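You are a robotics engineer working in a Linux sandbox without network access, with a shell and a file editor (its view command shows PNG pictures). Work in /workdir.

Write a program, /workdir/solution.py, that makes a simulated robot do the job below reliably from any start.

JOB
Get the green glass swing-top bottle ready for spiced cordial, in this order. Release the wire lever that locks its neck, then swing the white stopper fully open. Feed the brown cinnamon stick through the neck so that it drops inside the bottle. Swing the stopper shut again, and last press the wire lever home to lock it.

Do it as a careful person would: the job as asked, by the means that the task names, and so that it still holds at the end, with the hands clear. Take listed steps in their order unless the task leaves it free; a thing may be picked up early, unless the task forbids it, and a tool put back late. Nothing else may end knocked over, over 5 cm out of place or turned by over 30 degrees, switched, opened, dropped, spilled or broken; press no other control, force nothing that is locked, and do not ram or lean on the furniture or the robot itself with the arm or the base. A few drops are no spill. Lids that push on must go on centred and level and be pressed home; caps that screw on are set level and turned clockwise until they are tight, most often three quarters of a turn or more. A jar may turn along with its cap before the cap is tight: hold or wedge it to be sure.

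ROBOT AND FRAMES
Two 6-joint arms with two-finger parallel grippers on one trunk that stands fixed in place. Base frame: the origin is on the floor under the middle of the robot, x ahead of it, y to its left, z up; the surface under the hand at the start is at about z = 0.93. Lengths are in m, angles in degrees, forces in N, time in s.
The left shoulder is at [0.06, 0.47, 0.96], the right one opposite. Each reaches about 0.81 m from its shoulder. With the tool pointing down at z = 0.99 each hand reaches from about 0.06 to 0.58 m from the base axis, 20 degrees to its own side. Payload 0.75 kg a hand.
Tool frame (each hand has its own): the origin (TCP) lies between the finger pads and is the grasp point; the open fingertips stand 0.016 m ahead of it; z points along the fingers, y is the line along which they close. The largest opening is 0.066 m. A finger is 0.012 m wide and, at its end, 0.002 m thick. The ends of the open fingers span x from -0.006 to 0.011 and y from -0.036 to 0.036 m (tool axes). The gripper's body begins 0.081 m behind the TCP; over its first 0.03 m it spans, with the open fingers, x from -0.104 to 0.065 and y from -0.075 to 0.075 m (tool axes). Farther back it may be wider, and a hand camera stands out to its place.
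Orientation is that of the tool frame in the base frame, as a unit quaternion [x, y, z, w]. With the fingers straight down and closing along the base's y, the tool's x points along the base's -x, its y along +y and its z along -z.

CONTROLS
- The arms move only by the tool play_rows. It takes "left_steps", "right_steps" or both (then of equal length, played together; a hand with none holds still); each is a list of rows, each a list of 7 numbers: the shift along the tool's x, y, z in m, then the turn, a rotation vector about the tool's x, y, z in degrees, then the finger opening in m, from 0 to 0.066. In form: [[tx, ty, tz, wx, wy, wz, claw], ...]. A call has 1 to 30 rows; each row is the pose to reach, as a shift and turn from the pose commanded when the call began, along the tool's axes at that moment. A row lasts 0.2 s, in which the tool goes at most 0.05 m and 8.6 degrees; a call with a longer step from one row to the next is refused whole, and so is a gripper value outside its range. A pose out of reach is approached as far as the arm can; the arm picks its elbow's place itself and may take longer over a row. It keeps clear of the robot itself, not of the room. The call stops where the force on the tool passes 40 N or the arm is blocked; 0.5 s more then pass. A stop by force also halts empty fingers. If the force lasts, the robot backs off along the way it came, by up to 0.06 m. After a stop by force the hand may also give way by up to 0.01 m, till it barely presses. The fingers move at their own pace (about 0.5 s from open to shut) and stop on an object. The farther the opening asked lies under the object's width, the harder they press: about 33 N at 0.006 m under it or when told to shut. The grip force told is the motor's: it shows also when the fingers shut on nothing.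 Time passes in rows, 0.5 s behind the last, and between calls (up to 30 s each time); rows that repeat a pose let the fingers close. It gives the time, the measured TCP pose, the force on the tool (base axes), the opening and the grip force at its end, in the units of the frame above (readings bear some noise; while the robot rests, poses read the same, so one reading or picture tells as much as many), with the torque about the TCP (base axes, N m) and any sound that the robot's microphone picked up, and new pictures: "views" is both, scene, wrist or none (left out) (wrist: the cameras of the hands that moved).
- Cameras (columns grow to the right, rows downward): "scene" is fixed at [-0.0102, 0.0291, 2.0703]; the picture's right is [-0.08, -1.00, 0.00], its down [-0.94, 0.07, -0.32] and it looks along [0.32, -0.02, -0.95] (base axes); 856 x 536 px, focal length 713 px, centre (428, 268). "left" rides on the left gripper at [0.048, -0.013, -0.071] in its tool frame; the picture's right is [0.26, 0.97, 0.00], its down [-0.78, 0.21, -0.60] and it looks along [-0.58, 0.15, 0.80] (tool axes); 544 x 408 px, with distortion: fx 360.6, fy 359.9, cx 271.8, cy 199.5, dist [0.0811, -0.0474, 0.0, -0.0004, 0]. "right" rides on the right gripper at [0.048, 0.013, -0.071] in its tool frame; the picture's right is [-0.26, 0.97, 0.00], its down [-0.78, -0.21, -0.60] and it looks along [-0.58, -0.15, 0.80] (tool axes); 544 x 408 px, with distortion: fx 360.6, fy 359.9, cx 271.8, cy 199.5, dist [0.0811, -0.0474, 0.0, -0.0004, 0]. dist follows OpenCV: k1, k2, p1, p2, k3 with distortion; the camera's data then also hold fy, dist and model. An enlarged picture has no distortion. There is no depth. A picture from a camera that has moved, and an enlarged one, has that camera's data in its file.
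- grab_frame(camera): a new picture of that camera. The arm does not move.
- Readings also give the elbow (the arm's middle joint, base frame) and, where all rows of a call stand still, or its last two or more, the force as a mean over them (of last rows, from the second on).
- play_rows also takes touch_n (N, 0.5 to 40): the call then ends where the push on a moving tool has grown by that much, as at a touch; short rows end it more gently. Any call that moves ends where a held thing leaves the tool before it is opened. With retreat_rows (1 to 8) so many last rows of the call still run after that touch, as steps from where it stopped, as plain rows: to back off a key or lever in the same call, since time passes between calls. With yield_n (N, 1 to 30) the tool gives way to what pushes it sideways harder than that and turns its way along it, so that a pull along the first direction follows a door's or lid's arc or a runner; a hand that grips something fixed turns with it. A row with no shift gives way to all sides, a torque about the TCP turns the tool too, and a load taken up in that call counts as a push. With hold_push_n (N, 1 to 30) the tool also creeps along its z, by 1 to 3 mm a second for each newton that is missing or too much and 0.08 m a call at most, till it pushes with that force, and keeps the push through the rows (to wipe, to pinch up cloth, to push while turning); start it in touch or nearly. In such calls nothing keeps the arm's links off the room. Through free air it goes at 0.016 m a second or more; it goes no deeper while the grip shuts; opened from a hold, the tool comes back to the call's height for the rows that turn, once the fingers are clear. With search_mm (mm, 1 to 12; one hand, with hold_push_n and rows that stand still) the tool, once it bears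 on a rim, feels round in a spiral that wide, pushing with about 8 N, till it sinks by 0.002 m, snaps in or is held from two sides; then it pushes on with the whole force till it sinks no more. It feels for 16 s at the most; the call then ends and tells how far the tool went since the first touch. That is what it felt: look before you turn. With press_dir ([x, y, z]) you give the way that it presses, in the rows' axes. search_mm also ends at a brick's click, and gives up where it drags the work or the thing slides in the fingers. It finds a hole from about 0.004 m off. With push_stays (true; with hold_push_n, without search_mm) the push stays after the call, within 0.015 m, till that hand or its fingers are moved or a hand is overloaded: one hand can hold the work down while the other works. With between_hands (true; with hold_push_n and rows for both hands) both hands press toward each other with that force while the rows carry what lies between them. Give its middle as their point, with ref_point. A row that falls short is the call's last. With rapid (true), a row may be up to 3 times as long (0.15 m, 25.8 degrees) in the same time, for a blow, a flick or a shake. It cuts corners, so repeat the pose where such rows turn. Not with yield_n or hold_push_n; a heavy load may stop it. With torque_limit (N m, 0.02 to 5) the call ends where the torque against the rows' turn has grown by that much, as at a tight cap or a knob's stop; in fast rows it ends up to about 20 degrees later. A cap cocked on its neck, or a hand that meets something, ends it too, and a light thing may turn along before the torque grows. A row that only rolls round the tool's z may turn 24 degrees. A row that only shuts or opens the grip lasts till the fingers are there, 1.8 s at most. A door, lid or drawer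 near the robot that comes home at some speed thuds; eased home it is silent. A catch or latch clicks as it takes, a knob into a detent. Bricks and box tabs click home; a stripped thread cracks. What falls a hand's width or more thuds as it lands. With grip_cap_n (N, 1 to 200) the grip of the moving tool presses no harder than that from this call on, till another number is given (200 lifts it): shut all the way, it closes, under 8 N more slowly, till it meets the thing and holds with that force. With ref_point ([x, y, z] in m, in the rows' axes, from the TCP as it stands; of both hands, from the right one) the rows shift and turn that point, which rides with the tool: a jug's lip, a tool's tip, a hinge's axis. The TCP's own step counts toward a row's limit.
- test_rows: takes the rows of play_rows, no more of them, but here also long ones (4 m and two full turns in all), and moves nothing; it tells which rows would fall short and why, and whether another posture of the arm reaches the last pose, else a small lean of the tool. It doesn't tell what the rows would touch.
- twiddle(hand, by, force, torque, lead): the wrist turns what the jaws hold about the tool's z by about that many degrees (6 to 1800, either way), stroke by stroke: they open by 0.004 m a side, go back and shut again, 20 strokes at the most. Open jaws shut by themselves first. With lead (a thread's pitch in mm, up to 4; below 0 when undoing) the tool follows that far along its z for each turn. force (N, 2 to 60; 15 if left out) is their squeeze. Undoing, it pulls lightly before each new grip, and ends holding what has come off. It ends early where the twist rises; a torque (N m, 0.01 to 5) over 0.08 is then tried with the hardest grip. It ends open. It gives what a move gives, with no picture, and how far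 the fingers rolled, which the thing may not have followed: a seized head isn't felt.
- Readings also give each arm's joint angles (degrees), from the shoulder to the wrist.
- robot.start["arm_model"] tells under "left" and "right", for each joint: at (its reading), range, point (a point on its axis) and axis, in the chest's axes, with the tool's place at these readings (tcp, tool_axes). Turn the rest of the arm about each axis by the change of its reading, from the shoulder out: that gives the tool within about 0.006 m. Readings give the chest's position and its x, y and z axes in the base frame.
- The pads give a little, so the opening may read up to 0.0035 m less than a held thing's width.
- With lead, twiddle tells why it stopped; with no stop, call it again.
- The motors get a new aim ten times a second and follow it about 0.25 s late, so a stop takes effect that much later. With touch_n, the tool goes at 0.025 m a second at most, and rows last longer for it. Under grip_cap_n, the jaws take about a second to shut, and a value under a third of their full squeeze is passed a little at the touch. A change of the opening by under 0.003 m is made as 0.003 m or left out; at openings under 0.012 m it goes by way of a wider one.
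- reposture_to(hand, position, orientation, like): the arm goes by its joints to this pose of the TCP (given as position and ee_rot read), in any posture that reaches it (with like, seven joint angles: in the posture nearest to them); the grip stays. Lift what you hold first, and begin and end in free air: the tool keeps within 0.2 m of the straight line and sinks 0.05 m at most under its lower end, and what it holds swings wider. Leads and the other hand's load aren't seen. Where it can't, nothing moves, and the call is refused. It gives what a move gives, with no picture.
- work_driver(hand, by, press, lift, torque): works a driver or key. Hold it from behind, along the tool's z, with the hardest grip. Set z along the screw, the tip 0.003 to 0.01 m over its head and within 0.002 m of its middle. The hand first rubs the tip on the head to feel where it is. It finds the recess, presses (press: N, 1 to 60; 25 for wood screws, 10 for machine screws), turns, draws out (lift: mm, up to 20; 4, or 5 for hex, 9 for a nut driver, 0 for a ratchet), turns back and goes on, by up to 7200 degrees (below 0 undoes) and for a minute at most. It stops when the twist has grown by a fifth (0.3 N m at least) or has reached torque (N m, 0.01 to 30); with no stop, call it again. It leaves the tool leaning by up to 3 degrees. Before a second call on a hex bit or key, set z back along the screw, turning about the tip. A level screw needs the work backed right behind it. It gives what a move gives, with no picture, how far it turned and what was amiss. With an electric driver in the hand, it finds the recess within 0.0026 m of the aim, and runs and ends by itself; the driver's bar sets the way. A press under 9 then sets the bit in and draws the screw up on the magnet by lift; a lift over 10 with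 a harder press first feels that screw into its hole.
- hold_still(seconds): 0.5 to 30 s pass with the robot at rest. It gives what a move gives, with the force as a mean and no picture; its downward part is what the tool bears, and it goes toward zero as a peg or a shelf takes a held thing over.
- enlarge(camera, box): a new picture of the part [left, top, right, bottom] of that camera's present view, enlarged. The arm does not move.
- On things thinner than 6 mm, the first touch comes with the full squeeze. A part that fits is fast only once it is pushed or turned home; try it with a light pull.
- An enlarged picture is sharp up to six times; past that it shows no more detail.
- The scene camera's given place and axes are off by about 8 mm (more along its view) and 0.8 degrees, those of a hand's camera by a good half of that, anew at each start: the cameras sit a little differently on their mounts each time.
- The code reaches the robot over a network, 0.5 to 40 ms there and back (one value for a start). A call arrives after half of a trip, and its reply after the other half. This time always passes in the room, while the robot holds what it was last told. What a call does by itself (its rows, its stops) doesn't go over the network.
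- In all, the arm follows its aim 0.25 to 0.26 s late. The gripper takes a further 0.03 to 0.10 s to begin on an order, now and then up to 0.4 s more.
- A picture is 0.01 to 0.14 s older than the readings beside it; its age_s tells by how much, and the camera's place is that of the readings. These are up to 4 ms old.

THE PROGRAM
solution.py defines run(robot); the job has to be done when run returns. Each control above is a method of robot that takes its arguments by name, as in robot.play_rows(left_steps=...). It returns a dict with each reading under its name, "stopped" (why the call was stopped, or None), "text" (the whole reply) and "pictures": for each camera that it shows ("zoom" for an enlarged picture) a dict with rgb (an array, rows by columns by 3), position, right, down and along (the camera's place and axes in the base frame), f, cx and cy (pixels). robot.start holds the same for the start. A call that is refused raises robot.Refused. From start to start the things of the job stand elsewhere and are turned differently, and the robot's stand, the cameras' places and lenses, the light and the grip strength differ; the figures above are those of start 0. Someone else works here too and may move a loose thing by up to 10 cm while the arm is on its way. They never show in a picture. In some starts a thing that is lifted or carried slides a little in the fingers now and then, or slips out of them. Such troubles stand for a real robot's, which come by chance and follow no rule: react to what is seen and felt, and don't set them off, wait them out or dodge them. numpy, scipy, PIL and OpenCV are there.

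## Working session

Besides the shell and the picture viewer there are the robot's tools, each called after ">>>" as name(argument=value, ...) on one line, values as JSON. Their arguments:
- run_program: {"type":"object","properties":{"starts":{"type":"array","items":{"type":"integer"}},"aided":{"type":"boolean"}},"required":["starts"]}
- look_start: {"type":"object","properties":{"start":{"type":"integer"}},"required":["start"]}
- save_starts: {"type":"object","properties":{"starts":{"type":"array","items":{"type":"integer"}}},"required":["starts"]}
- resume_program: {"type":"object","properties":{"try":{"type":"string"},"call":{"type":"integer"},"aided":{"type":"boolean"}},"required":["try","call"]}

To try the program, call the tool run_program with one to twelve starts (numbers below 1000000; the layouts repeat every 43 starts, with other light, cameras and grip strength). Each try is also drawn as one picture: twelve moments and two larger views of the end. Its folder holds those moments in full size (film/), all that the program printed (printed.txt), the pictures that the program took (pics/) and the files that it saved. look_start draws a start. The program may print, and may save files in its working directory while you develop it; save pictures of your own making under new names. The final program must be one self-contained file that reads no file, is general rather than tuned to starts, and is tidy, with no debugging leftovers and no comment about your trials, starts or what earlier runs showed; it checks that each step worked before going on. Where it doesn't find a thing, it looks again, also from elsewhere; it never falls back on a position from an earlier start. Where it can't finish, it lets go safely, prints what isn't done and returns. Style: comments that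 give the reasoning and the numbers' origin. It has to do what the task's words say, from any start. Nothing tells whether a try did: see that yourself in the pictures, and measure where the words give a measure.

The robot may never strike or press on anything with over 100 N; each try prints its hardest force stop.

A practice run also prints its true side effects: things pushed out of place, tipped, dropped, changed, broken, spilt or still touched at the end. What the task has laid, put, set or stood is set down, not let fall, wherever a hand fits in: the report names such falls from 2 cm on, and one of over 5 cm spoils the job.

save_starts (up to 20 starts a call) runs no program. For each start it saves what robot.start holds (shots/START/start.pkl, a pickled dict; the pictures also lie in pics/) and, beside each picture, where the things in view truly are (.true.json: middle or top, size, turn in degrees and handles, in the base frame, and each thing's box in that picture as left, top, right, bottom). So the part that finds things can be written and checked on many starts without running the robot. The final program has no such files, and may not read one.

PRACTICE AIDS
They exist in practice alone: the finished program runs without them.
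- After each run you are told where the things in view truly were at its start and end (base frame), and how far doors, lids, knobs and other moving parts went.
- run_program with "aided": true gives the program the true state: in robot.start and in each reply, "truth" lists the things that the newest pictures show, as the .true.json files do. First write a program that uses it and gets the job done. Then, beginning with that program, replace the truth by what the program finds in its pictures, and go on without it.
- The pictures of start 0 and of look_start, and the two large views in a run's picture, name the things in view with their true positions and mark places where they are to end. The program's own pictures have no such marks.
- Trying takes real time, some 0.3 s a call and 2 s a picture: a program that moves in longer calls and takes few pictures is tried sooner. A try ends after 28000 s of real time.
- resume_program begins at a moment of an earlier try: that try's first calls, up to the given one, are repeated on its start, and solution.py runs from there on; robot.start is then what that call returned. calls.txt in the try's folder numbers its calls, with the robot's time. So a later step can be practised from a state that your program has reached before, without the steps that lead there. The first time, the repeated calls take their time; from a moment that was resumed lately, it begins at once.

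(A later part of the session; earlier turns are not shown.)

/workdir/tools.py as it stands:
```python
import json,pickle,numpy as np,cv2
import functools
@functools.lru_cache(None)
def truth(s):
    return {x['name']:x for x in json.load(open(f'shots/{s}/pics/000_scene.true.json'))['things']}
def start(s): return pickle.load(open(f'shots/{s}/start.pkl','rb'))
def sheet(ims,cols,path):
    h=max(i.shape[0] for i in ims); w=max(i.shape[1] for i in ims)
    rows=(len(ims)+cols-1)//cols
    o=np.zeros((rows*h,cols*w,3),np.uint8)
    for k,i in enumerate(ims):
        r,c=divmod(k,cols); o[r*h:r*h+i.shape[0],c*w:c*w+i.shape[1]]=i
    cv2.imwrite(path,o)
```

```bash
cd /workdir && cat src/1_base.py src/3_search.py
```

```text
"""Unlock and open a swing-top bottle, drop a cinnamon stick into it, then shut and lock it again.

Neither arm reaches the bottle from above, so both work on it from the side. The left hand stands the
bottle where the right one can get at its lever, and steadies it. The right hand works the lever and the
stopper and brings the stick. In the end the bottle is put back as it stood.

The arms' readings are off by more than the job allows, so each fine move is aimed with that hand's own
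camera, by fitting an outline model of the bottle or the stick to its picture.
"""

import collections
import copy
import itertools

import cv2
import numpy as np
from scipy.ndimage import map_coordinates
from scipy.optimize import least_squares
from scipy.spatial.transform import Rotation

# Lengths are in metres and angles in degrees.
MM = 0.001
UP = np.array([0.0, 0.0, 1.0])
COUNTER_Z = 0.93
FULL_GAP = 0.066


class Trouble(Exception):
    """Something did not go as it should."""


# ---------------------------------------------------------------- geometry

def unit(v):
    v = np.asarray(v, float)
    return v / np.linalg.norm(v, axis=-1, keepdims=True)


def wrap(angle):
    return (angle + 180.0) % 360.0 - 180.0


def turn(axis, angle):
    return Rotation.from_rotvec(np.multiply.outer(angle, np.asarray(axis, float)), degrees=True).as_matrix()


def heading(v):
    return float(np.degrees(np.arctan2(v[1], v[0])))


def rise(v):
    return float(np.degrees(np.arctan2(v[2], np.hypot(v[0], v[1]))))


def level(azimuth):
    return np.array([np.cos(np.radians(azimuth)), np.sin(np.radians(azimuth)), 0.0])


def flat_distance(a, b):
    return np.linalg.norm((a - b)[..., :2], axis=-1)


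def onto(a, b):
    """The least turn that takes direction a to direction b."""
    return Rotation.align_vectors([b], [a])[0].as_matrix()


def tool_axes(azimuth, pitch, roll=0.0):
    """Fingers toward azimuth, pitched down by pitch; at roll 0 they close level, camera underneath."""
    z = level(azimuth) * np.cos(np.radians(pitch)) - UP * np.sin(np.radians(pitch))
    y = level(azimuth + 90)
    return np.column_stack([np.cross(y, z), y, z]) @ turn(UP, roll)


def circle(normal, count):
    """Unit vectors evenly spread round normal."""
    a = unit(np.cross(normal, [1.0, 0.0, 0.0] if abs(normal[2]) > 0.5 else UP))
    t = np.linspace(0, 2 * np.pi, count, endpoint=False)[:, None]
    return np.cos(t) * a + np.sin(t) * np.cross(normal, a)


def along(corners, spacing):
    """Evenly spaced points on the line through these corners, and its direction at each."""
    length = np.r_[0, np.cumsum(np.linalg.norm(np.diff(corners, axis=0), axis=1))]
    t = np.arange(spacing / 2, length[-1], spacing)
    behind, points, ahead = (np.stack([np.interp(t + d, length, c) for c in np.transpose(corners)], 1)
                             for d in (-spacing / 2, 0, spacing / 2))
    return points, unit(ahead - behind)


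# ---------------------------------------------------------------- pictures

def sample(image, uv):
    return map_coordinates(image, [uv[..., 1], uv[..., 0]], order=1, mode="nearest")


def look_up(image, uv):
    uv = uv.astype(np.float32)
    return cv2.remap(image, uv[..., 0], uv[..., 1], cv2.INTER_LINEAR, borderMode=cv2.BORDER_CONSTANT)


def blur(image, sigma):
    return cv2.GaussianBlur(np.asarray(image, np.float32), (0, 0), sigma)


def gradient(image):
    return cv2.Sobel(image, -1, 1, 0, scale=0.125), cv2.Sobel(image, -1, 0, 1, scale=0.125)


def redness(rgb):
    """About 0 for grey and green, 0.2 for the wood, 0.4 for cinnamon and 0.6 for the gasket, in any light."""
    return (rgb[..., 0] - np.maximum(rgb[..., 1], rgb[..., 2])) / (rgb[..., 0] + 15)


def edges(rgb):
    """The edge's direction at each pixel as a doubled angle. Any clear edge has a length near 1,
    light on dark or dark on light, since glass and bright wire take their look from the room."""
    gx, gy = gradient(np.log(rgb + 20))
    xx, xy, yy = (gx * gx).sum(2), (gx * gy).sum(2), (gy * gy).sum(2)
    strength = np.sqrt(xx + yy)
    return np.stack([xx - yy, 2 * xy], -1) / ((strength + 1e-6) * (strength + 0.06))[..., None]


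class View:
    """A picture with its camera, whose axes are right, down and along."""

    def __init__(self, pic, position=None, axes=None):
        self.rgb = pic["rgb"]
        self.position = np.asarray(pic["position"], float) if position is None else position
        self.axes = np.column_stack([pic["right"], pic["down"], pic["along"]]) if axes is None else axes
        self.f, self.centre = np.array([pic["f"], pic.get("fy", pic["f"])]), np.array([pic["cx"], pic["cy"]])
        self.dist = pic.get("dist")
        self.size = np.array(self.rgb.shape[1::-1])
        self.clear = np.ones(self.rgb.shape[:2], np.float32)

    def pixel(self, d):
        """Where a direction, in the camera's axes, falls in the picture."""
        xy = d[..., :2] / np.maximum(d[..., 2:], 1e-3)
        if self.dist is not None:
            r2 = np.minimum((xy ** 2).sum(-1, keepdims=True), 1.5)
            xy = xy * (1 + r2 * (self.dist[0] + r2 * self.dist[1]))
        return self.centre + self.f * xy

    def project(self, points):
        return self.pixel((points - self.position) @ self.axes)

    def ray(self, uv):
        """The way from the camera to depth 1 at that pixel of an enlarged picture."""
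        return self.axes @ np.r_[(uv - self.centre) / self.f, 1.0]

    def depth(self, point):
        return float((point - self.position) @ self.axes[:, 2])

    def scale(self, point):
        """Pixels a millimetre at that point."""
        return self.f[0] * MM / max(self.depth(point), 0.02)

    def on_plane(self, point, through, normal):
        """Where the line of sight through point meets that plane."""
        sight = point - self.position
        return self.position + sight * ((through - self.position) @ normal) / (sight @ normal)

    def hide(self, corners):
        """Mark the part of the picture that a convex body with these corners covers."""
        hull = cv2.convexHull(np.round(self.project(corners)).astype(np.int32))
        cv2.fillConvexPoly(self.clear, hull, 0.0)
        cv2.polylines(self.clear, [hull], True, 0.0, int(2 * self.scale(corners[0])) + 1)

    def shows(self, uv):
        return sample(self.clear, uv) * np.all((uv >= 3) & (uv <= self.size - 4), -1) > 0.5

    def boundless(self):
        """The same camera with no edges to its picture and nothing in its way."""
        view = copy.copy(self)
        view.shows = lambda uv: np.ones(uv.shape[:-1], bool)
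        return view


def enlarge(robot, camera, view, point, half):
    """A new picture of what lies within half (m) of point, or as near to that as the camera's field allows."""
    reach = np.clip(half / MM * view.scale(point) / view.size[1], 1 / 16, 1 / 2) * view.size
    middle = np.clip(view.project(point), reach, view.size - reach)
    box = [int(round(v)) for v in (*(middle - reach), *(middle + reach))]
    return robot.enlarge(camera=camera, box=box)["pictures"]["zoom"]


# ---------------------------------------------------------------- hand cameras

# A finger as the hand's camera sees it (tool axes, y from its pad): the four corners of its outline near
# the tip, measured in the cameras' pictures, and the same edges drawn on to where they leave the picture.
FINGER_OUTLINE = np.array([[12.5, 13.6, -10.0], [7.9, 0.4, 16.0], [-2.2, 0.0, 15.1], [-11.4, 2.6, -10.0]]) * MM
FINGER_BODY = np.vstack([FINGER_OUTLINE, np.array([[18.7, 31.4, -45], [-24.2, 6.2, -45], [-24.2, 31.4, -45]]) * MM])
TIP = np.array([2.8, 0.0, 16.0]) * MM


def nominal_mount(side):
    """The camera's place and axes on the right (1) or left (-1) tool, from the robot's description."""
    ahead = unit([-0.5765, -0.153 * side, 0.8025])
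    down = unit(np.cross(ahead, [-0.2565 * side, 0.9665, 0.0]))
    return np.array([0.048, 0.0125 * side, -0.071]), np.column_stack([np.cross(down, ahead), down, ahead])


def fit_mount(pic, side):
    """Where the camera really sits (it is some 4 mm off), from the dark open fingers against the counter.

    Gives the mount and the share of the fingers' outline that agrees with it."""
    view = View(pic)
    place, axes = nominal_mount(side)
    fingers = [along(((FINGER_OUTLINE + [0, FULL_GAP / 2, 0]) * [1, s, 1])[::-s], 2 * MM) for s in (-1, 1)]
    points, runs = (np.vstack(v) for v in zip(*fingers))

    def pixels(x, pts=points):
        return view.pixel((pts - place - x[:3] * MM) @ axes @ turn(x[3:], 1))

    x = np.zeros(6)
    out = unit(pixels(x, points + runs * MM) - pixels(x))[:, ::-1] * [1, -1]
    # First every shift within 16 mm, for the greatest step from dark to light across the outline.
    steps = np.arange(-16.0, 16.1)
    shifts = np.stack(np.meshgrid(steps, steps, steps[::2]), -1).reshape(-1, 3) @ axes.T
    uv = view.pixel((points[::2] - place - shifts[:, None] * MM) @ axes)
    light = np.log(blur(view.rgb, 1.5).max(2) + 10)
    step = sample(light, uv + 3 * out[::2]) - sample(light, uv - 3 * out[::2])
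    x[:3] = shifts[np.clip(step, -0.5, 0.5).mean(1).argmax()]
    # Then shift and turn (the mount's turn is off by about half a degree) onto the nearest edges.
    light = blur(view.rgb, 0.8).max(2)
    for reach in (7, 4, 2.5):
        line = pixels(x)[:, None] + out[:, None] * np.arange(-reach, reach + 0.01, 0.25)[:, None]
        step = sample(light, line + out[:, None]) - sample(light, line - out[:, None])
        edge, weight = line[np.arange(len(line)), step.argmax(1)], np.clip(step.max(1) / 15, 0, 1)
        fit = least_squares(lambda x: np.r_[weight * ((pixels(x) - edge) * out).sum(1), x[3:] / 0.5],
                            x, loss="soft_l1", f_scale=0.7)
        x = fit.x
    return (place + x[:3] * MM, axes @ turn(x[3:], 1)), np.mean((np.abs(fit.fun[:-3]) < 1.2) & (weight > 0.5))


# ---------------------------------------------------------------- searching the counter

# The counter as far as the hands get over it, as a grid, and the offsets within a patch of that grid.
PLAN_STEP = 2 * MM
PLAN = np.stack(np.meshgrid(np.arange(0.22, 0.80, PLAN_STEP), np.arange(-0.55, 0.42, PLAN_STEP), indexing="ij"), -1)
OFFSETS = (np.stack(np.indices((51, 51)), -1) - 25) * PLAN_STEP


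def plan_view(view, z):
    """The picture laid flat on the level z, and where that level shows in it at all."""
    points = np.dstack([PLAN, np.full(PLAN.shape[:2], z)])
    uv = view.project(points)
    return look_up(blur(view.rgb, 0.6), uv), view.shows(uv) & ((points - view.position) @ view.axes[:, 2] > 0.03)


def patch_mean(image, mask):
    return cv2.filter2D(image, -1, (mask / mask.sum()).astype(np.float32), borderType=cv2.BORDER_REPLICATE)


def peaks(score, count):
    """The grid's best places that have any merit, 3 cm apart at least."""
    score, found = score.copy(), []
    while len(found) < count and score.max() > 0:
        found.append(np.unravel_index(score.argmax(), score.shape))
        score[flat_distance(PLAN, PLAN[found[-1]]) < 0.03] = -np.inf
    return found


def bottle_candidates(view):
    """Places where an even white spot of the cap's size is lighter than what lies round it."""
    rgb, seen = plan_view(view, MOUTH_Z + 10 * MM)
    white = np.log(rgb.min(2) + 20)
    radius, angle = flat_distance(OFFSETS, 0), np.arctan2(OFFSETS[..., 1], OFFSETS[..., 0])
    sectors = [np.cos(angle - a) > 0.75 for a in np.arange(6) * np.pi / 3]
    inner = np.sort([patch_mean(white, s & (radius < 9 * MM)) for s in sectors], 0)
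    outer = np.sort([patch_mean(white, s & (radius > 15 * MM) & (radius < 21 * MM)) for s in sectors], 0)
    # The hands, the floor and the clutter have white spots too, but not with bare wood all round them.
    wood = patch_mean(np.clip(redness(rgb) / 0.08, 0, 1), (radius > 35 * MM) & (radius < 50 * MM))
    score = (inner[0] - outer[3:].mean(0)) * (0.2 + wood)
    return [np.r_[PLAN[k], MOUTH_Z] for k in peaks(np.where(seen, score, 0), 6)]


def stick_candidates(view):
    """Places and headings where a bar of the stick's size is redder than both its sides and its ends."""
    rgb, seen = plan_view(view, COUNTER_Z + STICK_HALF[2])
    red, headings, maps = redness(rgb), np.arange(0, 180, 7.5), []
    for azimuth in headings:
        u, v = OFFSETS @ level(azimuth)[:2] / MM, OFFSETS @ level(azimuth + 90)[:2] / MM
        bar = np.min([patch_mean(red, (abs(v) < 3.5) & (abs(u - mid) < 11)) for mid in (-21, 0, 21)], 0)
        sides = np.sort([patch_mean(red, (abs(v - mid) < 2.5) & (abs(u) < 33)) for mid in (-12, 12)], 0)
        ends = np.max([patch_mean(red, (abs(v) < 4) & (abs(u - mid) < 3)) for mid in (-44, 44)], 0)
        # Both sides are the same wood, unlike those of a reddish edge in the clutter.
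        maps.append((bar - np.maximum(sides[1], (sides[1] + ends) / 2)) * np.clip(sides[0] / 0.1, 0.3, 1))
    best = headings[np.argmax(maps, 0)]
    return [Stick(np.r_[PLAN[k], COUNTER_Z + STICK_HALF[2]], turn(UP, best[k]))
            for k in peaks(np.where(seen, np.max(maps, 0), 0), 4)]
```

```bash
cd /workdir && cat src/2_bottle.py; cat dbg.py; cat tmp/resume.txt 2>/dev/null
```

```text
# ---------------------------------------------------------------- models

# The bottle, measured in enlarged pictures from several sides. Its origin is the middle of the seated
# gasket; x points to the lever's side and z up. Profiles are (radius, height).
MOUTH_Z = COUNTER_Z + 0.2065
GLASS_PROFILE = np.array([[14.0, -2.0], [13.2, -24.0], [33.6, -89.2], [33.6, -150.0]]) * MM
CAP_PROFILE = np.array([[11.9, 0.8], [11.1, 11.2], [10.3, 12.8], [8.4, 14.2], [3.0, 15.4]]) * MM
GASKET_RADIUS, GASKET_HALF, WIRE_HALF = 12.2 * MM, 0.7 * MM, 0.8 * MM
LEVER_WIRE = np.array([[1.0, 15.9, -17.3], [14.4, 15.1, -26.5], [27.0, 6.7, -40.9],
                       [27.0, -6.7, -40.9], [14.4, -15.1, -26.5], [1.0, -15.9, -17.3]]) * MM
BAIL_WIRE = np.array([[-12.0, 17.2, -17.2], [0.0, 16.8, 9.7], [0.0, -16.8, 9.7], [-12.0, -17.2, -17.2]]) * MM
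LEVER_HINGE, STOPPER_HINGE = np.array([0.0, 0.0, -17.0]) * MM, np.array([-17.0, 0.0, -2.5]) * MM
HINGE_AXIS = np.array([0.0, -1.0, 0.0])
LEVER_OPEN, STOPPER_OPEN = 60.0, 130.0
# The stick is a bar with rounded edges; x runs along it and z is up as it lies.
STICK_HALF, STICK_ROUNDING = np.array([35.0, 4.5, 4.0]) * MM, 2.6 * MM
STICK_END = STICK_HALF * [1, 0, 0]


def swung(points, hinge, angle):
    """Points of the lever or the stopper (bottle's axes) once it has opened by angle."""
    return (np.asarray(points) - hinge) @ turn(HINGE_AXIS, angle).T + hinge


def silhouette(points, eye, spacing):
    """The outline of a convex body's points as seen from eye, clockwise in the picture."""
    flat = unit(points - eye) @ circle(unit(points.mean(0) - eye), 4)[:2].T
    hull = points[cv2.convexHull(flat.astype(np.float32), returnPoints=False)[:, 0]]
    return along(np.vstack([hull, hull[:1]]), spacing)


class Thing:
    """A pose, the angles of its hinges, and how well it fitted a picture (0 to 1).

    A kind of thing gives features(view), an image of several channels, and outlines(view): for each of
    its parts the points that should show, the features wanted there, and the hinge they ride on."""

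    hinges = ()
    # Under this much outline (about so many millimetres) a fit means little, and its score is marked down.
    least_outline = 120.0

    def __init__(self, origin, axes, angles=(0.0, 0.0)):
        self.origin, self.axes, self.angles = origin, axes, np.array(angles[:len(self.hinges)], float)
        self.score = 0.0

    @property
    def facing(self):
        return heading(self.axes[:, 0])

    def at(self, point):
        return self.origin + np.asarray(point) @ self.axes.T

    def moved(self, shift=0.0, spin=np.eye(3), about=None):
        about = self.origin if about is None else about
        return type(self)(about + spin @ (self.origin - about) + shift, spin @ self.axes, self.angles)

    def in_picture(self, view, points, runs):
        """The points that show; at each the edge to expect, the way inward, and how much of it shows."""
        uv = view.project(self.at(points))
        keep = view.shows(uv)
        run = (view.project(self.at(points + runs * MM)) - uv)[keep] / view.scale(self.origin)
        length = np.linalg.norm(run, axis=1, keepdims=True) + 1e-6
        x, y = (run / length).T
        return points[keep], np.stack([y * y - x * x, -2 * x * y], 1), np.stack([-y, x], 1), np.minimum(length, 1)


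class Stick(Thing):
    corners = np.stack(np.meshgrid(*[[-1, 1]] * 3), -1).reshape(-1, 3) * (STICK_HALF - STICK_ROUNDING)
    # How far a guess may be out: in its lean in the picture, and in its turns about its own axes.
    lean, turns = 5.0, (3.0, 2.0, 4.0)

    def features(self, view):
        """Edges, and the way in which the picture gets redder (shadows have edges too, but no colour)."""
        red = np.maximum(redness(blur(view.rgb, 0.7)), 0)
        slope = np.stack(gradient(blur(red, 0.4 * view.scale(self.origin) + 0.5)), -1)
        slope /= np.linalg.norm(slope, axis=-1, keepdims=True) + 0.02 / view.scale(self.origin)
        return np.dstack([edges(blur(view.rgb, 0.7)), slope]) * view.clear[..., None]

    def outlines(self, view):
        eye = (view.position - self.origin) @ self.axes
        skin = np.vstack([c + STICK_ROUNDING * circle(unit(c - eye), 16) for c in self.corners])
        points, edge, inward, share = self.in_picture(view, *silhouette(skin, eye, MM))
        return [(points, np.hstack([edge, inward]) * share, None)]


class HeldStick(Stick):
    """Between the flat pads it is free only to swing about y, and it may be seen end on."""

    lean, turns, least_outline = 0.0, (1.0, 3.0, 0.4), 80.0


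class Bottle(Thing):
    hinges = (LEVER_HINGE, STOPPER_HINGE)

    @property
    def lever(self):
        return self.angles[0]

    @property
    def stopper(self):
        return self.angles[1]

    def features(self, view):
        """Edges, and what is redder than its surroundings."""
        rgb = blur(view.rgb, 0.7)
        red = np.clip((redness(rgb) - 0.15) / 0.3, 0, 1)
        return np.dstack([edges(rgb), red - blur(red, 3 * view.scale(self.origin))]) * view.clear[..., None]

    def outlines(self, view):
        eye = (view.position - self.origin) @ self.axes
        eye_on_cap = swung(eye, STOPPER_HINGE, -self.stopper)
        parts = []

        def add(points, runs, hinge, edge_weight, red_weight=0.0):
            points, edge, _, share = self.in_picture(view, points, runs)
            parts.append((points, np.hstack([edge * edge_weight * share, red_weight * share]), hinge))

        for (points, runs), hinge in ((glass_outline(eye, self.stopper > 60), None),
                                      (wire_outline(swung(LEVER_WIRE, LEVER_HINGE, self.lever), eye), 0),
                                      (wire_outline(swung(BAIL_WIRE, STOPPER_HINGE, self.stopper), eye), 1)):
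            free = ~behind_cap(swung(points, STOPPER_HINGE, -self.stopper), eye_on_cap)
            add(points[free], runs[free], hinge, 1.0)
        # The white cap and the red of its gasket are the surest marks, so they weigh more.
        for (points, runs), weights in zip(stopper_outlines(eye_on_cap), ((1.5, 0.0), (1.0, 0.0), (0.0, 1.5))):
            add(swung(points, STOPPER_HINGE, self.stopper), swung(runs, 0, self.stopper), 1, *weights)
        return [part for part in parts if len(part[0])]


def behind_cap(points, eye):
    """Which points the cap hides from eye (the cap's axes)."""
    path = points[:, None] + unit(eye - points)[:, None] * np.arange(0, 70, 2)[:, None] * MM
    inside = flat_distance(path, 0) < CAP_PROFILE[0, 0]
    return (inside & (path[..., 2] > -MM) & (path[..., 2] < CAP_PROFILE[-2, 1])).any(1)


def stopper_outlines(eye):
    """From eye (the cap's axes): the cap's silhouette above the gasket, the gasket's rims, and its red band."""
    out = circle(UP, 56)
    points, runs = silhouette(np.vstack([out * r + UP * z for r, z in CAP_PROFILE]), eye, 1.2 * MM)
    on_gasket = points + (eye - points) * (points[:, 2] / (points[:, 2] - eye[2]))[:, None]
    keep = (points[:, 2] > 2 * MM) & ((eye[2] > 0) | (flat_distance(on_gasket, 0) > GASKET_RADIUS + 0.5 * MM))
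    rim, round_rim = out * GASKET_RADIUS, np.cross(UP, out)
    lower, upper, near = rim - UP * GASKET_HALF, rim + UP * GASKET_HALF, ((eye - rim) * out).sum(1) > 0
    low, high = near | (eye[2] < 0), near | (~behind_cap(upper, eye) & (eye[2] > 0))
    red = np.where(near[:, None], rim, upper) - out * 0.3 * MM
    return ((points[keep], runs[keep]),
            (np.vstack([lower[low], upper[high]]), np.vstack([round_rim[low], round_rim[high]])),
            (red[high], round_rim[high]))


def glass_outline(eye, is_open):
    """The sides of neck, shoulder and body that have a silhouette from eye, and the lip of the open mouth."""
    out = circle(UP, 44 * is_open)
    lines = [(out * GLASS_PROFILE[0, 0] + UP * GLASS_PROFILE[0, 1], np.cross(UP, out))]
    for (r0, z0), (r1, z1) in zip(GLASS_PROFILE, GLASS_PROFILE[1:]):
        cosine = (r0 + (r1 - r0) * (eye[2] - z0) / (z1 - z0)) / flat_distance(eye, 0)
        for side in (-1, 1) if abs(cosine) < 0.9 else ():
            out = level(heading(eye) + side * np.degrees(np.arccos(cosine)))
            lines.append(along([out * r0 + UP * z0, out * r1 + UP * z1], 2 * MM))
    return tuple(np.vstack(v) for v in zip(*lines))


def wire_outline(corners, eye):
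    """Both edges of a wire, where it is not seen end on."""
    points, runs = along(corners, 2 * MM)
    side = np.cross(runs, unit(points - eye))
    keep = np.linalg.norm(side, axis=1) > 0.3
    side = unit(side[keep]) * WIRE_HALF
    return np.vstack([points[keep] + side, points[keep] - side]), np.vstack([runs[keep]] * 2)


# ---------------------------------------------------------------- fitting

def scores(view, field, thing, parts, origins, axes, swings):
    """How well the thing's outlines lie on the picture in each of many nearby poses."""
    total = np.zeros(len(origins))
    for points, wanted, hinge in parts:
        pivot = np.zeros(3) if hinge is None else thing.hinges[hinge]
        spin = axes if hinge is None else axes @ turn(HINGE_AXIS, swings[:, hinge])
        uv = view.project((origins + axes @ pivot)[:, None] + (points - pivot) @ spin.transpose(0, 2, 1))
        total += look_up(field, uv).reshape(len(origins), -1) @ wanted.ravel() if len(points) else 0.0
    return total


def refine(view, field, first, shifts, turns, swings=()):
    """Cross-entropy search for the best pose, on less and less blurred features.

    How far it may be from the first: shifts (three vectors), turns about its own axes, swings of its hinges."""
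    rng, count = np.random.default_rng(0), 6 + len(swings)
    mean, cover, thing = np.zeros(count), np.eye(count), first

    def poses(x):
        axes = first.axes @ Rotation.from_rotvec(x[:, 3:6] * turns, degrees=True).as_matrix()
        return first.origin + x[:, :3] @ shifts, axes, first.angles + x[:, 6:] * swings

    for width, rounds in ((0.8, 5), (0.4, 5), (0.2, 7)):
        blurred, parts = blur(field, max(width * view.scale(first.origin), 0.6)), thing.outlines(view)
        for _ in range(rounds):
            x = mean + rng.standard_normal((300, count)) @ np.linalg.cholesky(cover + 0.02 ** 2 * np.eye(count)).T
            origins, axes, angles = poses(x)
            score = scores(view, blurred, thing, parts, origins, axes, angles - thing.angles) - 0.5 * (x ** 2).sum(1)
            best = x[np.argsort(-score)[:30]]
            cover = 0.35 * cover + 0.65 * (best - mean).T @ (best - mean) / len(best)
            mean = best.mean(0)
        thing = type(first)(*(v[0] for v in poses(mean[None])))
    thing.score = rate(view, blurred, thing)
    return thing


def rate(view, field, thing):
    parts = thing.outlines(view)
    most = sum(np.linalg.norm(half, axis=1).sum() for _, wanted, _ in parts for half in np.hsplit(wanted, [2]))
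    score = scores(view, field, thing, parts, thing.origin[None], thing.axes[None], np.zeros((1, 2)))[0]
    return score / max(most, thing.least_outline)


def sight_shifts(view, point, across, deep):
    """Two shifts across the line of sight and one along it."""
    sight = unit(point - view.position)
    return np.vstack([circle(sight, 4)[:2] * across, sight * deep])


def scan(view, field, guess, reach, lean):
    """Slide the outlines over the picture at several distances and leans; gives the best few poses."""
    px, middle, sight = view.scale(guess.origin), view.project(guess.origin), guess.origin - view.position
    # At 1.3 pixels a millimetre, with a margin: the thing's origin may lie outside the picture.
    shrink, half, margin = min(1.0, 1.3 / px), 90, 40
    small = blur(cv2.resize(field, None, fx=shrink, fy=shrink, interpolation=cv2.INTER_AREA), 0.8)
    small = np.pad(small, [(margin, margin)] * 2 + [(0, 0)])
    at = (np.stack(np.indices(small.shape[:2])[::-1], -1) - margin + 0.5) / shrink - 0.5
    parts = guess.outlines(view.boundless())
    points, wanted = (np.vstack([part[k] for part in parts]) for k in (0, 1))
    near = np.linalg.norm(points, axis=1) < 65 * MM
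    # Distances go in steps of 5 %, which move the farthest wire by about its own width.
    most = min(0.7 * reach / view.depth(guess.origin), 0.35)
    tried, maps = [], []
    for stretch in np.linspace(-most, most, 2 * int(most / 0.05 + 0.8) + 1) if most > 0.03 else (0.0,):
        for roll in (-lean, 0, lean) if lean > 2.5 else (0,):
            tried.append(guess.moved(sight * stretch, turn(unit(sight), roll)))
            uv = np.round((view.project(tried[-1].at(points[near])) - middle) * shrink + half).astype(int).clip(0, 2 * half)
            stencil = np.zeros((2 * half + 1, 2 * half + 1, field.shape[2]), np.float32)
            np.add.at(stencil, (uv[:, 1], uv[:, 0]), wanted[near])
            maps.append(sum(cv2.filter2D(small[..., k], -1, stencil[..., k], borderType=cv2.BORDER_CONSTANT)
                            for k in range(field.shape[2])))
    score = np.where(np.linalg.norm(at - middle, axis=-1) < reach / MM * px, np.max(maps, 0), -np.inf)
    found, best = [], score.max()
    while len(found) < 3 and score.max() > max(0.75 * best, 0):
        k = np.unravel_index(score.argmax(), score.shape)
        pose = tried[np.argmax([m[k] for m in maps])]
        found.append(pose.moved(view.position + view.ray(at[k]) * view.depth(pose.origin) - pose.origin))
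        found[-1].score = score[k]
        score[np.linalg.norm(at - at[k], axis=-1) < 3 * px] = -np.inf
    return found


def best_fit(fits, guess):
    return max(fits, key=lambda thing: thing.score, default=guess.moved())


def fit_bottle(view, guess, reach, lean, swings, any_facing=False):
    """The best pose within reach (m) of the guess; with any_facing, however the bottle is turned."""
    field = guess.features(view)
    spread = sight_shifts(view, guess.origin, 1.2 * MM, min(0.4 * reach, 5 * MM)), (lean, lean, 3.0), swings
    # Shut, all but the wires is round, so the scan finds the place even where the facing is wrong.
    spins = range(0, 360, 30) if any_facing and guess.stopper > 30 else [0]
    poses = [pose for spin in spins for pose in scan(view, field, guess.moved(spin=turn(UP, spin)), reach, lean)]
    fits = [refine(view, field, pose, *spread) for pose in sorted(poses, key=lambda pose: -pose.score)[:4]]
    if any_facing and fits:
        bottle, blurred = best_fit(fits, guess), blur(field, 0.8 * view.scale(guess.origin))
        turned = [bottle.moved(spin=turn(bottle.axes[:, 2], angle)) for angle in range(0, 360, 5)]
        score = np.array([rate(view, blurred, pose) for pose in turned])
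        score[(score < np.roll(score, 1)) | (score < np.roll(score, -1))] = -np.inf
        fits += [refine(view, field, turned[k], *spread) for k in np.argsort(-score)[:4]]
    return best_fit(fits, guess)


def fit_stick(view, guess, reach):
    """The best pose of the stick within reach (m) of the guess."""
    field, shifts = guess.features(view), sight_shifts(view, guess.origin, 1.5 * MM, 6 * MM)
    poses = scan(view, field, guess, reach, guess.lean)
    return best_fit([refine(view, field, pose, shifts, guess.turns) for pose in poses], guess)


from core import *
import core
from tools import *
import pickle,os,glob,sys
np.set_printoptions(precision=4, suppress=True, linewidth=160)
def load(path):
    d=json.load(open(path+'.json')); d={k:(np.array(v) if isinstance(v,list) else v) for k,v in d.items()}; d['rgb']=cv2.imread(path+'.png')[:,:,::-1].copy(); return d
def dots(im,uv,col=(0,255,0)):
    for p in np.reshape(uv,(-1,2)):
        if np.all(np.abs(p)<5000): cv2.circle(im,tuple(np.round(p).astype(int)),1,col,-1)
def things(t):
    if isinstance(t,dict): t=t.get('things',t)
    return {x['name']:x for x in t} if t else {}
def tr(t,short=0):
    T=things(t);o=''
    for k,n in (('apple bottle wire lever','lever'),('apple bottle stopper','stopper')):
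        if k in T: o+=f" {n[0].upper()}{T[k]['now']:.0f}"
    for k in ('apple bottle','cinnamon stick')[:2-short]:
        if k in T: o+=f" {(np.array(T[k]['centre'])*1000).round().astype(int)} y{wrap(T[k]['yaw']-90):.0f} t{T[k]['tilt']}"
    return o
CNT=[0];TAPE=[None]
def save(im,name):
    CNT[0]+=1;cv2.imwrite(f'v{CNT[0]:02d}_{name}.png',im)
def scene(robot,c,half=0.06):
    v=View(enlarge(robot,'scene',View(robot.start['pictures']['scene']),c,half));save(cv2.resize(v.rgb[:,:,::-1],(544,340)),'scene');print('scene',tr(robot.last_truth));return v
def show(run,cols=4,first=0,last=None,scale=0.75,pick=None):
    f=sorted(glob.glob(f'runs/{run}*/v*.png'),key=lambda x:int(x.split('/v')[-1].split('_')[0]))
    f=[x for x in f if int(x.split('/v')[-1].split('_')[0]) in pick] if pick else f[first:last];ims=[]
    for x in f:
        im=cv2.resize(cv2.imread(x),None,fx=scale,fy=scale,interpolation=cv2.INTER_AREA);cv2.putText(im,x.split('/')[-1][:-4],(4,16),0,0.55,(0,255,255),2);ims.append(im)
    sheet(ims,cols,'tmp/a.png')
def draw(view,b):
    im=view.rgb[:,:,::-1].copy()
    if b is not None:
      for (p,w,h),col in zip(b.outlines(view),((255,255,0),(0,255,255),(255,0,255),(255,0,0),(0,255,0))):
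        dots(im,view.project(b.at(p)),col)
    return im
def bs(b):
    return f"{(b.origin*1000).round().astype(int)} tilt {np.degrees(b.axes[:2,2]).round(1)} psi {b.facing:.0f}"+(f" L{b.lever:.0f} S{b.stopper:.0f}" if b.hinges else '')+f" ={b.score:.2f}"
def tape(run):
    f=open(glob.glob(f'/workdir/runs/{run}*/tape.pkl')[0],'rb');items=[]
    try:
        while True: items.append(pickle.load(f))
    except EOFError: pass
    return items
class Tape:
    """records replies; when resumed, replays those of the run named in tmp/resume.txt"""
    def __init__(self,robot):
        self.r=robot;self.Refused=robot.Refused;self.queue=[];self.n=0;self.last_truth=None
        self.start=robot.start;TAPE[0]=self
        self.f=open('tape.pkl','wb')
        if robot.start['time']>0:
            name,call=open('/workdir/tmp/resume.txt').read().split()
            items=tape(name)
            self.start=items[0];self.queue=items[1:int(call)+1]
            self.out=sys.stdout;sys.stdout=open(os.devnull,'w')
        pickle.dump(self.start,self.f);self.f.flush();self.last_truth=self.start.get('truth')
    def __getattr__(self,name):
        def call(**kw):
            if self.queue:
                n,rep=self.queue.pop(0)
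                if not self.queue: sys.stdout=self.out;print('-- live from call',self.n+2)
                if n!=name: sys.stdout=self.out;raise SystemExit(f'tape mismatch {n} {name} {self.n}')
            else: rep=getattr(self.r,name)(**kw)
            self.n+=1;pickle.dump((name,rep),self.f);self.f.flush()
            if rep.get('truth'): self.last_truth=rep['truth']
            if rep.get('stopped') or rep.get('heard'): log('STOP' if rep.get('stopped') else 'heard',rep.get('stopped') or '',rep.get('heard') or '')
            return rep
        return call
def log(*a):
    open('log.txt','a').write(' '.join(str(x) for x in (f'#{TAPE[0].n}',*a))+'\n')
def note(view,n,guess,extra=()):
    T=TAPE[0];t=things(T.last_truth)
    pickle.dump((view,guess,extra,t,n),open(f'look{CNT[0]+1:02d}.pkl','wb'))
    save(cv2.resize(draw(view,n),(544,408 if view.size[0]==544 else 340)),'b' if n.hinges else 's')
    log(f'v{CNT[0]}','d',((n.origin-guess.origin)*1000).round().astype(int),bs(n),'|',tr(T.last_truth,1) if n.hinges else tr({'things':[t['cinnamon stick']]}) if 'cinnamon stick' in t else '')
def hook():
    best=core.best_fit;last={};depth=[0]
    def wrap_fit(name):
        f=getattr(core,name)
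        def g(v,b,*a,**k):
            depth[0]+=1
            try: n=f(v,b,*a,**k)
            finally: depth[0]-=1
            if last.get('group') is None: note(v,n,b,(a,k))
            else: last['group'].append((n,v,b,(a,k)))
            return n
        setattr(core,name,g)
    wrap_fit('fit_bottle');wrap_fit('fit_stick')
    def grouped(name):
        f=getattr(Job,name)
        def g(self,*a,**k):
            last['group']=G=[];r=None
            try:
                r=f(self,*a,**k);return r
            finally:
                last['group']=None
                for kind in (Bottle,Stick):
                    H=[x for x in G if isinstance(x[0],kind)]
                    if H and not (name=='sight_from_above' and kind is Bottle and G[0][0].score>0.3):
                        n,v,b,e=max(H,key=lambda x:x[0].score);note(v,n,b,e)
                if name in('sight_held','sight_from_above') and G and self.right.gap>0.005:
                    r=self.stick_end()
                    T=things(TAPE[0].last_truth);rel=((np.array(T['cinnamon stick']['centre'])-T['apple bottle']['centre']-UP*0.104)*1000).round() if 'cinnamon stick' in T and 'apple bottle' in T else ''
                    log('   held',(self.held.origin*1000).round(1),self.held.axes[:,0].round(2),'out',round(stick_out(self.held)*1000,1),'end',(r*1000).round(1),'mid',((self.right.point(self.held.origin)-self.right.bottle.origin)*1000).round(),rel,'b=%.2f'%G[0][0].score)
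        setattr(Job,name,g)
    grouped('sight');grouped('sight_held');grouped('sight_from_above')
    follow=Arm.follow
    def logged(h,*a,**k):
        try: follow(h,*a,**k)
        finally: open('moves.txt','a').write(f"#{TAPE[0].n} {h.name[0]} p={h.p} e={((h.p-h.pose_at(h.goal)[0])*1000).round(1)} gap={h.gap} q={h.q.round(0)} sag={h.sag.round(1)} {k}\n")
    Arm.follow=logged
    for n in [n for n in vars(Job) if n[0]!='_' and n not in('sight','let_go','sight_held','sight_stick','overviews','scene_overview','stick_in','approach','withdraw','steady','set_down','over_stick','back_off','in_hand','keep_held','stick_end','sight_from_above','feed_depth','stick_behind_glass','carrier','recover')]:
        def wrapit(f,n):
            def g(self,*a,**k):
                log(n,*[np.round(x,3) if isinstance(x,(float,np.ndarray)) else getattr(x,'name','') for x in a])
                try: return f(self,*a,**k)
                except Trouble as e: log('TROUBLE',n,e);raise
            return g
        setattr(Job,n,wrapit(getattr(Job,n),n))
def mix(items,cols=4,scale=0.75):
    ims=[]
    for run,ns in items:
        for n in ns:
            x=glob.glob(f'runs/{run}/v{n:02d}_*.png')[0];im=cv2.resize(cv2.imread(x),None,fx=scale,fy=scale,interpolation=cv2.INTER_AREA);cv2.putText(im,f'{run[-7:]} v{n}',(4,16),0,0.55,(0,255,255),2);ims.append(im)
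    sheet(ims,cols,'tmp/a.png')
018_start0 128
```

>>> run_program(starts=[3,23,17], aided=true)

```text
start 3: the program ran to its end; ended at 496 s after 495 calls; force stops 0; side effects: swing bottle tipped; swing bottle was pushed out of place; swing bottle was dropped, not set down; picture: runs/022_start3/film.png
truly, at the start (base frame, m): apple bottle wire lever middle [0.45, 0.021, 1.107], turned to -0.0 degrees (shut 0.0, open 60.0); apple bottle stopper middle [0.443, 0.005, 1.142], turned to -0.0 degrees (shut 0.0, open 130.0); cinnamon stick middle [0.588, -0.197, 0.934], turned 126.0 degrees; apple bottle middle [0.443, 0.006, 1.032], turned 153.0 degrees
truly, at the end (base frame, m): cinnamon stick middle [0.588, -0.197, 0.934], turned 126.0 degrees
truly, parts that move: apple bottle wire lever turns from 0 (shut) to 60 (open) degrees: -0 at the start, -0 to -0 on the way, 0 at the end; apple bottle stopper turns from 0 (shut) to 130 (open) degrees: -0 at the start, -0 to -0 on the way, 0 at the end; drawer unit top drawer slides from 0 (shut) to 400 (open) mm: 0 at the start, 0 to 0 on the way, -0 at the end; coffee mill crank turns from 0 (shut) to 360 (open) degrees: -0 at the start, -0 to -0 on the way, -0 at the end
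Could not release the wire lever: the bottle was not seen where it should be.
Could not release the wire lever: the bottle was not found.
Could not release the wire lever: the bottle was not found.
Could not release the wire lever: the bottle was not found.
Could not release the wire lever: the bottle was not found.
Could not release the wire lever: the bottle was not found.
Not done: release the wire lever; swing the stopper open; drop the cinnamon stick into the bottle; swing the stopper shut; press the wire lever home; put the bottle back.

start 23: the program ran to its end; ended at 971 s after 547 calls; force stops 0; side effects: swing bottle was pushed out of place; picture: runs/022_start23/film.png
truly, at the start (base frame, m): apple bottle wire lever middle [0.388, 0.018, 1.107], turned to -0.0 degrees (shut 0.0, open 60.0); apple bottle stopper middle [0.371, 0.021, 1.142], turned to -0.0 degrees (shut 0.0, open 130.0); cinnamon stick middle [0.459, -0.055, 0.934], turned 146.0 degrees; apple bottle middle [0.372, 0.021, 1.032], turned 80.0 degrees; coffee mill crank middle [0.66, -0.506, 1.119], turned to -0.0 degrees (shut 0.0, open 360.0); pistachio middle [0.613, 0.497, 0.941], turned -86.0 degrees; pistachio middle [0.619, 0.474, 0.942], turned -68.0 degrees; pistachio middle [0.617, 0.527, 0.942], turned 174.0 degrees; pistachio middle [0.626, 0.484, 0.941], turned -33.0 degrees; grey bowl middle [0.635, 0.497, 0.962], turned 0.0 degrees; pistachio middle [0.624, 0.516, 0.941], turned -148.0 degrees; pistachio middle [0.634, 0.469, 0.942], turned 30.0 degrees; pistachio middle [0.636, 0.497, 0.941], turned 92.0 degrees; grounds cup middle [0.636, -0.45, 0.967], turned -90.0 degrees; coffee mill middle [0.66, -0.45, 1.011], turned -90.0 degrees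; pistachio middle [0.635, 0.531, 0.943], turned 116.0 degrees
truly, at the end (base frame, m): apple bottle wire lever middle [0.399, 0.09, 1.126], turned to 56.5 degrees (shut 0.0, open 60.0); apple bottle stopper middle [0.367, 0.111, 1.152], turned to 69.2 degrees (shut 0.0, open 130.0); cinnamon stick middle [0.405, -0.124, 0.934], turned 144.0 degrees; apple bottle middle [0.382, 0.101, 1.032], turned 56.0 degrees; coffee mill crank middle [0.66, -0.506, 1.119], turned to -0.0 degrees (shut 0.0, open 360.0); pistachio middle [0.603, 0.485, 0.942], turned -120.0 degrees; pistachio middle [0.603, 0.509, 0.942], turned -100.0 degrees; pistachio middle [0.613, 0.497, 0.941], turned -86.0 degrees; pistachio middle [0.619, 0.474, 0.942], turned -68.0 degrees; pistachio middle [0.617, 0.527, 0.942], turned 174.0 degrees; pistachio middle [0.626, 0.484, 0.941], turned -33.0 degrees; grey bowl middle [0.635, 0.497, 0.962], turned 0.0 degrees; pistachio middle [0.624, 0.516, 0.941], turned -148.0 degrees; pistachio middle [0.634, 0.469, 0.942], turned 30.0 degrees; pistachio middle [0.636, 0.497, 0.941], turned 92.0 degrees; grounds cup middle [0.636, -0.45, 0.967], turned -90.0 degrees
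truly, parts that move: apple bottle wire lever turns from 0 (shut) to 60 (open) degrees: -0 at the start, -0 to 58.6 on the way, 56.5 at the end; apple bottle stopper turns from 0 (shut) to 130 (open) degrees: -0 at the start, -0 to 130 on the way, 69.2 at the end; coffee mill crank turns from 0 (shut) to 360 (open) degrees: -0 at the start, -0 to -0 on the way, -0 at the end; mug wall cupboard flap turns from 0 (shut) to 85 (open) degrees: 0 at the start, 0 to 0 on the way, 0 at the end; baking cabinet top drawer slides from 0 (shut) to 400 (open) mm: 0 at the start, 0 to 0 on the way, 0 at the end; drawer unit top drawer slides from 0 (shut) to 400 (open) mm: 0 at the start, 0 to 0 on the way, 0 at the end
Could not drop the cinnamon stick into the bottle: the stick did not go into the mouth.
Could not drop the cinnamon stick into the bottle: the bottle was not seen where it should be.
Could not drop the cinnamon stick into the bottle: the bottle was not found.
Could not drop the cinnamon stick into the bottle: the bottle was not found.
Could not drop the cinnamon stick into the bottle: the bottle was not found.
Could not drop the cinnamon stick into the bottle: the bottle was not found.
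Not done: drop the cinnamon stick into the bottle; swing the stopper shut; press the wire lever home; put the bottle back.

start 17: the program ran to its end; ended at 469 s after 328 calls; force stops 0; side effects: none; picture: runs/022_start17/film.png
truly, at the start (base frame, m): apple bottle stopper middle [0.624, 0.127, 1.142], turned to -0.0 degrees (shut 0.0, open 130.0); cinnamon stick middle [0.476, -0.239, 0.934], turned -39.0 degrees; apple bottle middle [0.625, 0.127, 1.032], turned 108.0 degrees; pistachio middle [0.653, 0.485, 0.942], turned -120.0 degrees; pistachio middle [0.653, 0.509, 0.942], turned -100.0 degrees; pistachio middle [0.663, 0.497, 0.941], turned -86.0 degrees; pistachio middle [0.669, 0.474, 0.942], turned -68.0 degrees; pistachio middle [0.667, 0.527, 0.942], turned 174.0 degrees; pistachio middle [0.676, 0.484, 0.941], turned -33.0 degrees; pistachio middle [0.674, 0.516, 0.941], turned -148.0 degrees; grey bowl middle [0.685, 0.497, 0.962], turned 0.0 degrees; pistachio middle [0.684, 0.469, 0.942], turned 30.0 degrees; pistachio middle [0.686, 0.497, 0.941], turned 92.0 degrees; pistachio middle [0.685, 0.531, 0.943], turned 116.0 degrees; grounds cup middle [0.686, -0.45, 0.967], turned -90.0 degrees; pistachio middle [0.694, 0.483, 0.942], turned 19.0 degrees
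truly, at the end (base frame, m): apple bottle wire lever middle [0.644, 0.126, 1.107], turned to -0.0 degrees (shut 0.0, open 60.0); apple bottle stopper middle [0.628, 0.121, 1.142], turned to -0.0 degrees (shut 0.0, open 130.0); cinnamon stick middle [0.633, 0.135, 0.969], turned 48.0 degrees; apple bottle middle [0.628, 0.122, 1.032], turned 107.0 degrees; pistachio middle [0.653, 0.485, 0.942], turned -120.0 degrees; pistachio middle [0.653, 0.509, 0.942], turned -100.0 degrees; pistachio middle [0.663, 0.497, 0.941], turned -86.0 degrees; pistachio middle [0.669, 0.474, 0.942], turned -68.0 degrees; pistachio middle [0.667, 0.527, 0.942], turned 174.0 degrees; pistachio middle [0.676, 0.484, 0.941], turned -33.0 degrees; pistachio middle [0.674, 0.516, 0.941], turned -148.0 degrees; grey bowl middle [0.685, 0.497, 0.962], turned 0.0 degrees; pistachio middle [0.684, 0.469, 0.942], turned 30.0 degrees; pistachio middle [0.686, 0.497, 0.941], turned 92.0 degrees; grounds cup middle [0.686, -0.45, 0.967], turned -90.0 degrees; pistachio middle [0.685, 0.531, 0.943], turned 116.0 degrees
truly, parts that move: apple bottle stopper turns from 0 (shut) to 130 (open) degrees: -0 at the start, -0 to 130 on the way, -0 at the end; apple bottle wire lever turns from 0 (shut) to 60 (open) degrees: -0 at the start, -0 to 60 on the way, -0 at the end; drawer unit top drawer slides from 0 (shut) to 400 (open) mm: 0 at the start, 0 to 0 on the way, 0 at the end; baking cabinet top drawer slides from 0 (shut) to 400 (open) mm: 0 at the start, 0 to 0 on the way, 0 at the end; coffee mill crank turns from 0 (shut) to 360 (open) degrees: -0 at the start, -0 to -0 on the way, -0 at the end
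Could not press the wire lever home: the lever did not lock.
Could not press the wire lever home: the right arm cannot reach that far.
Done.
```

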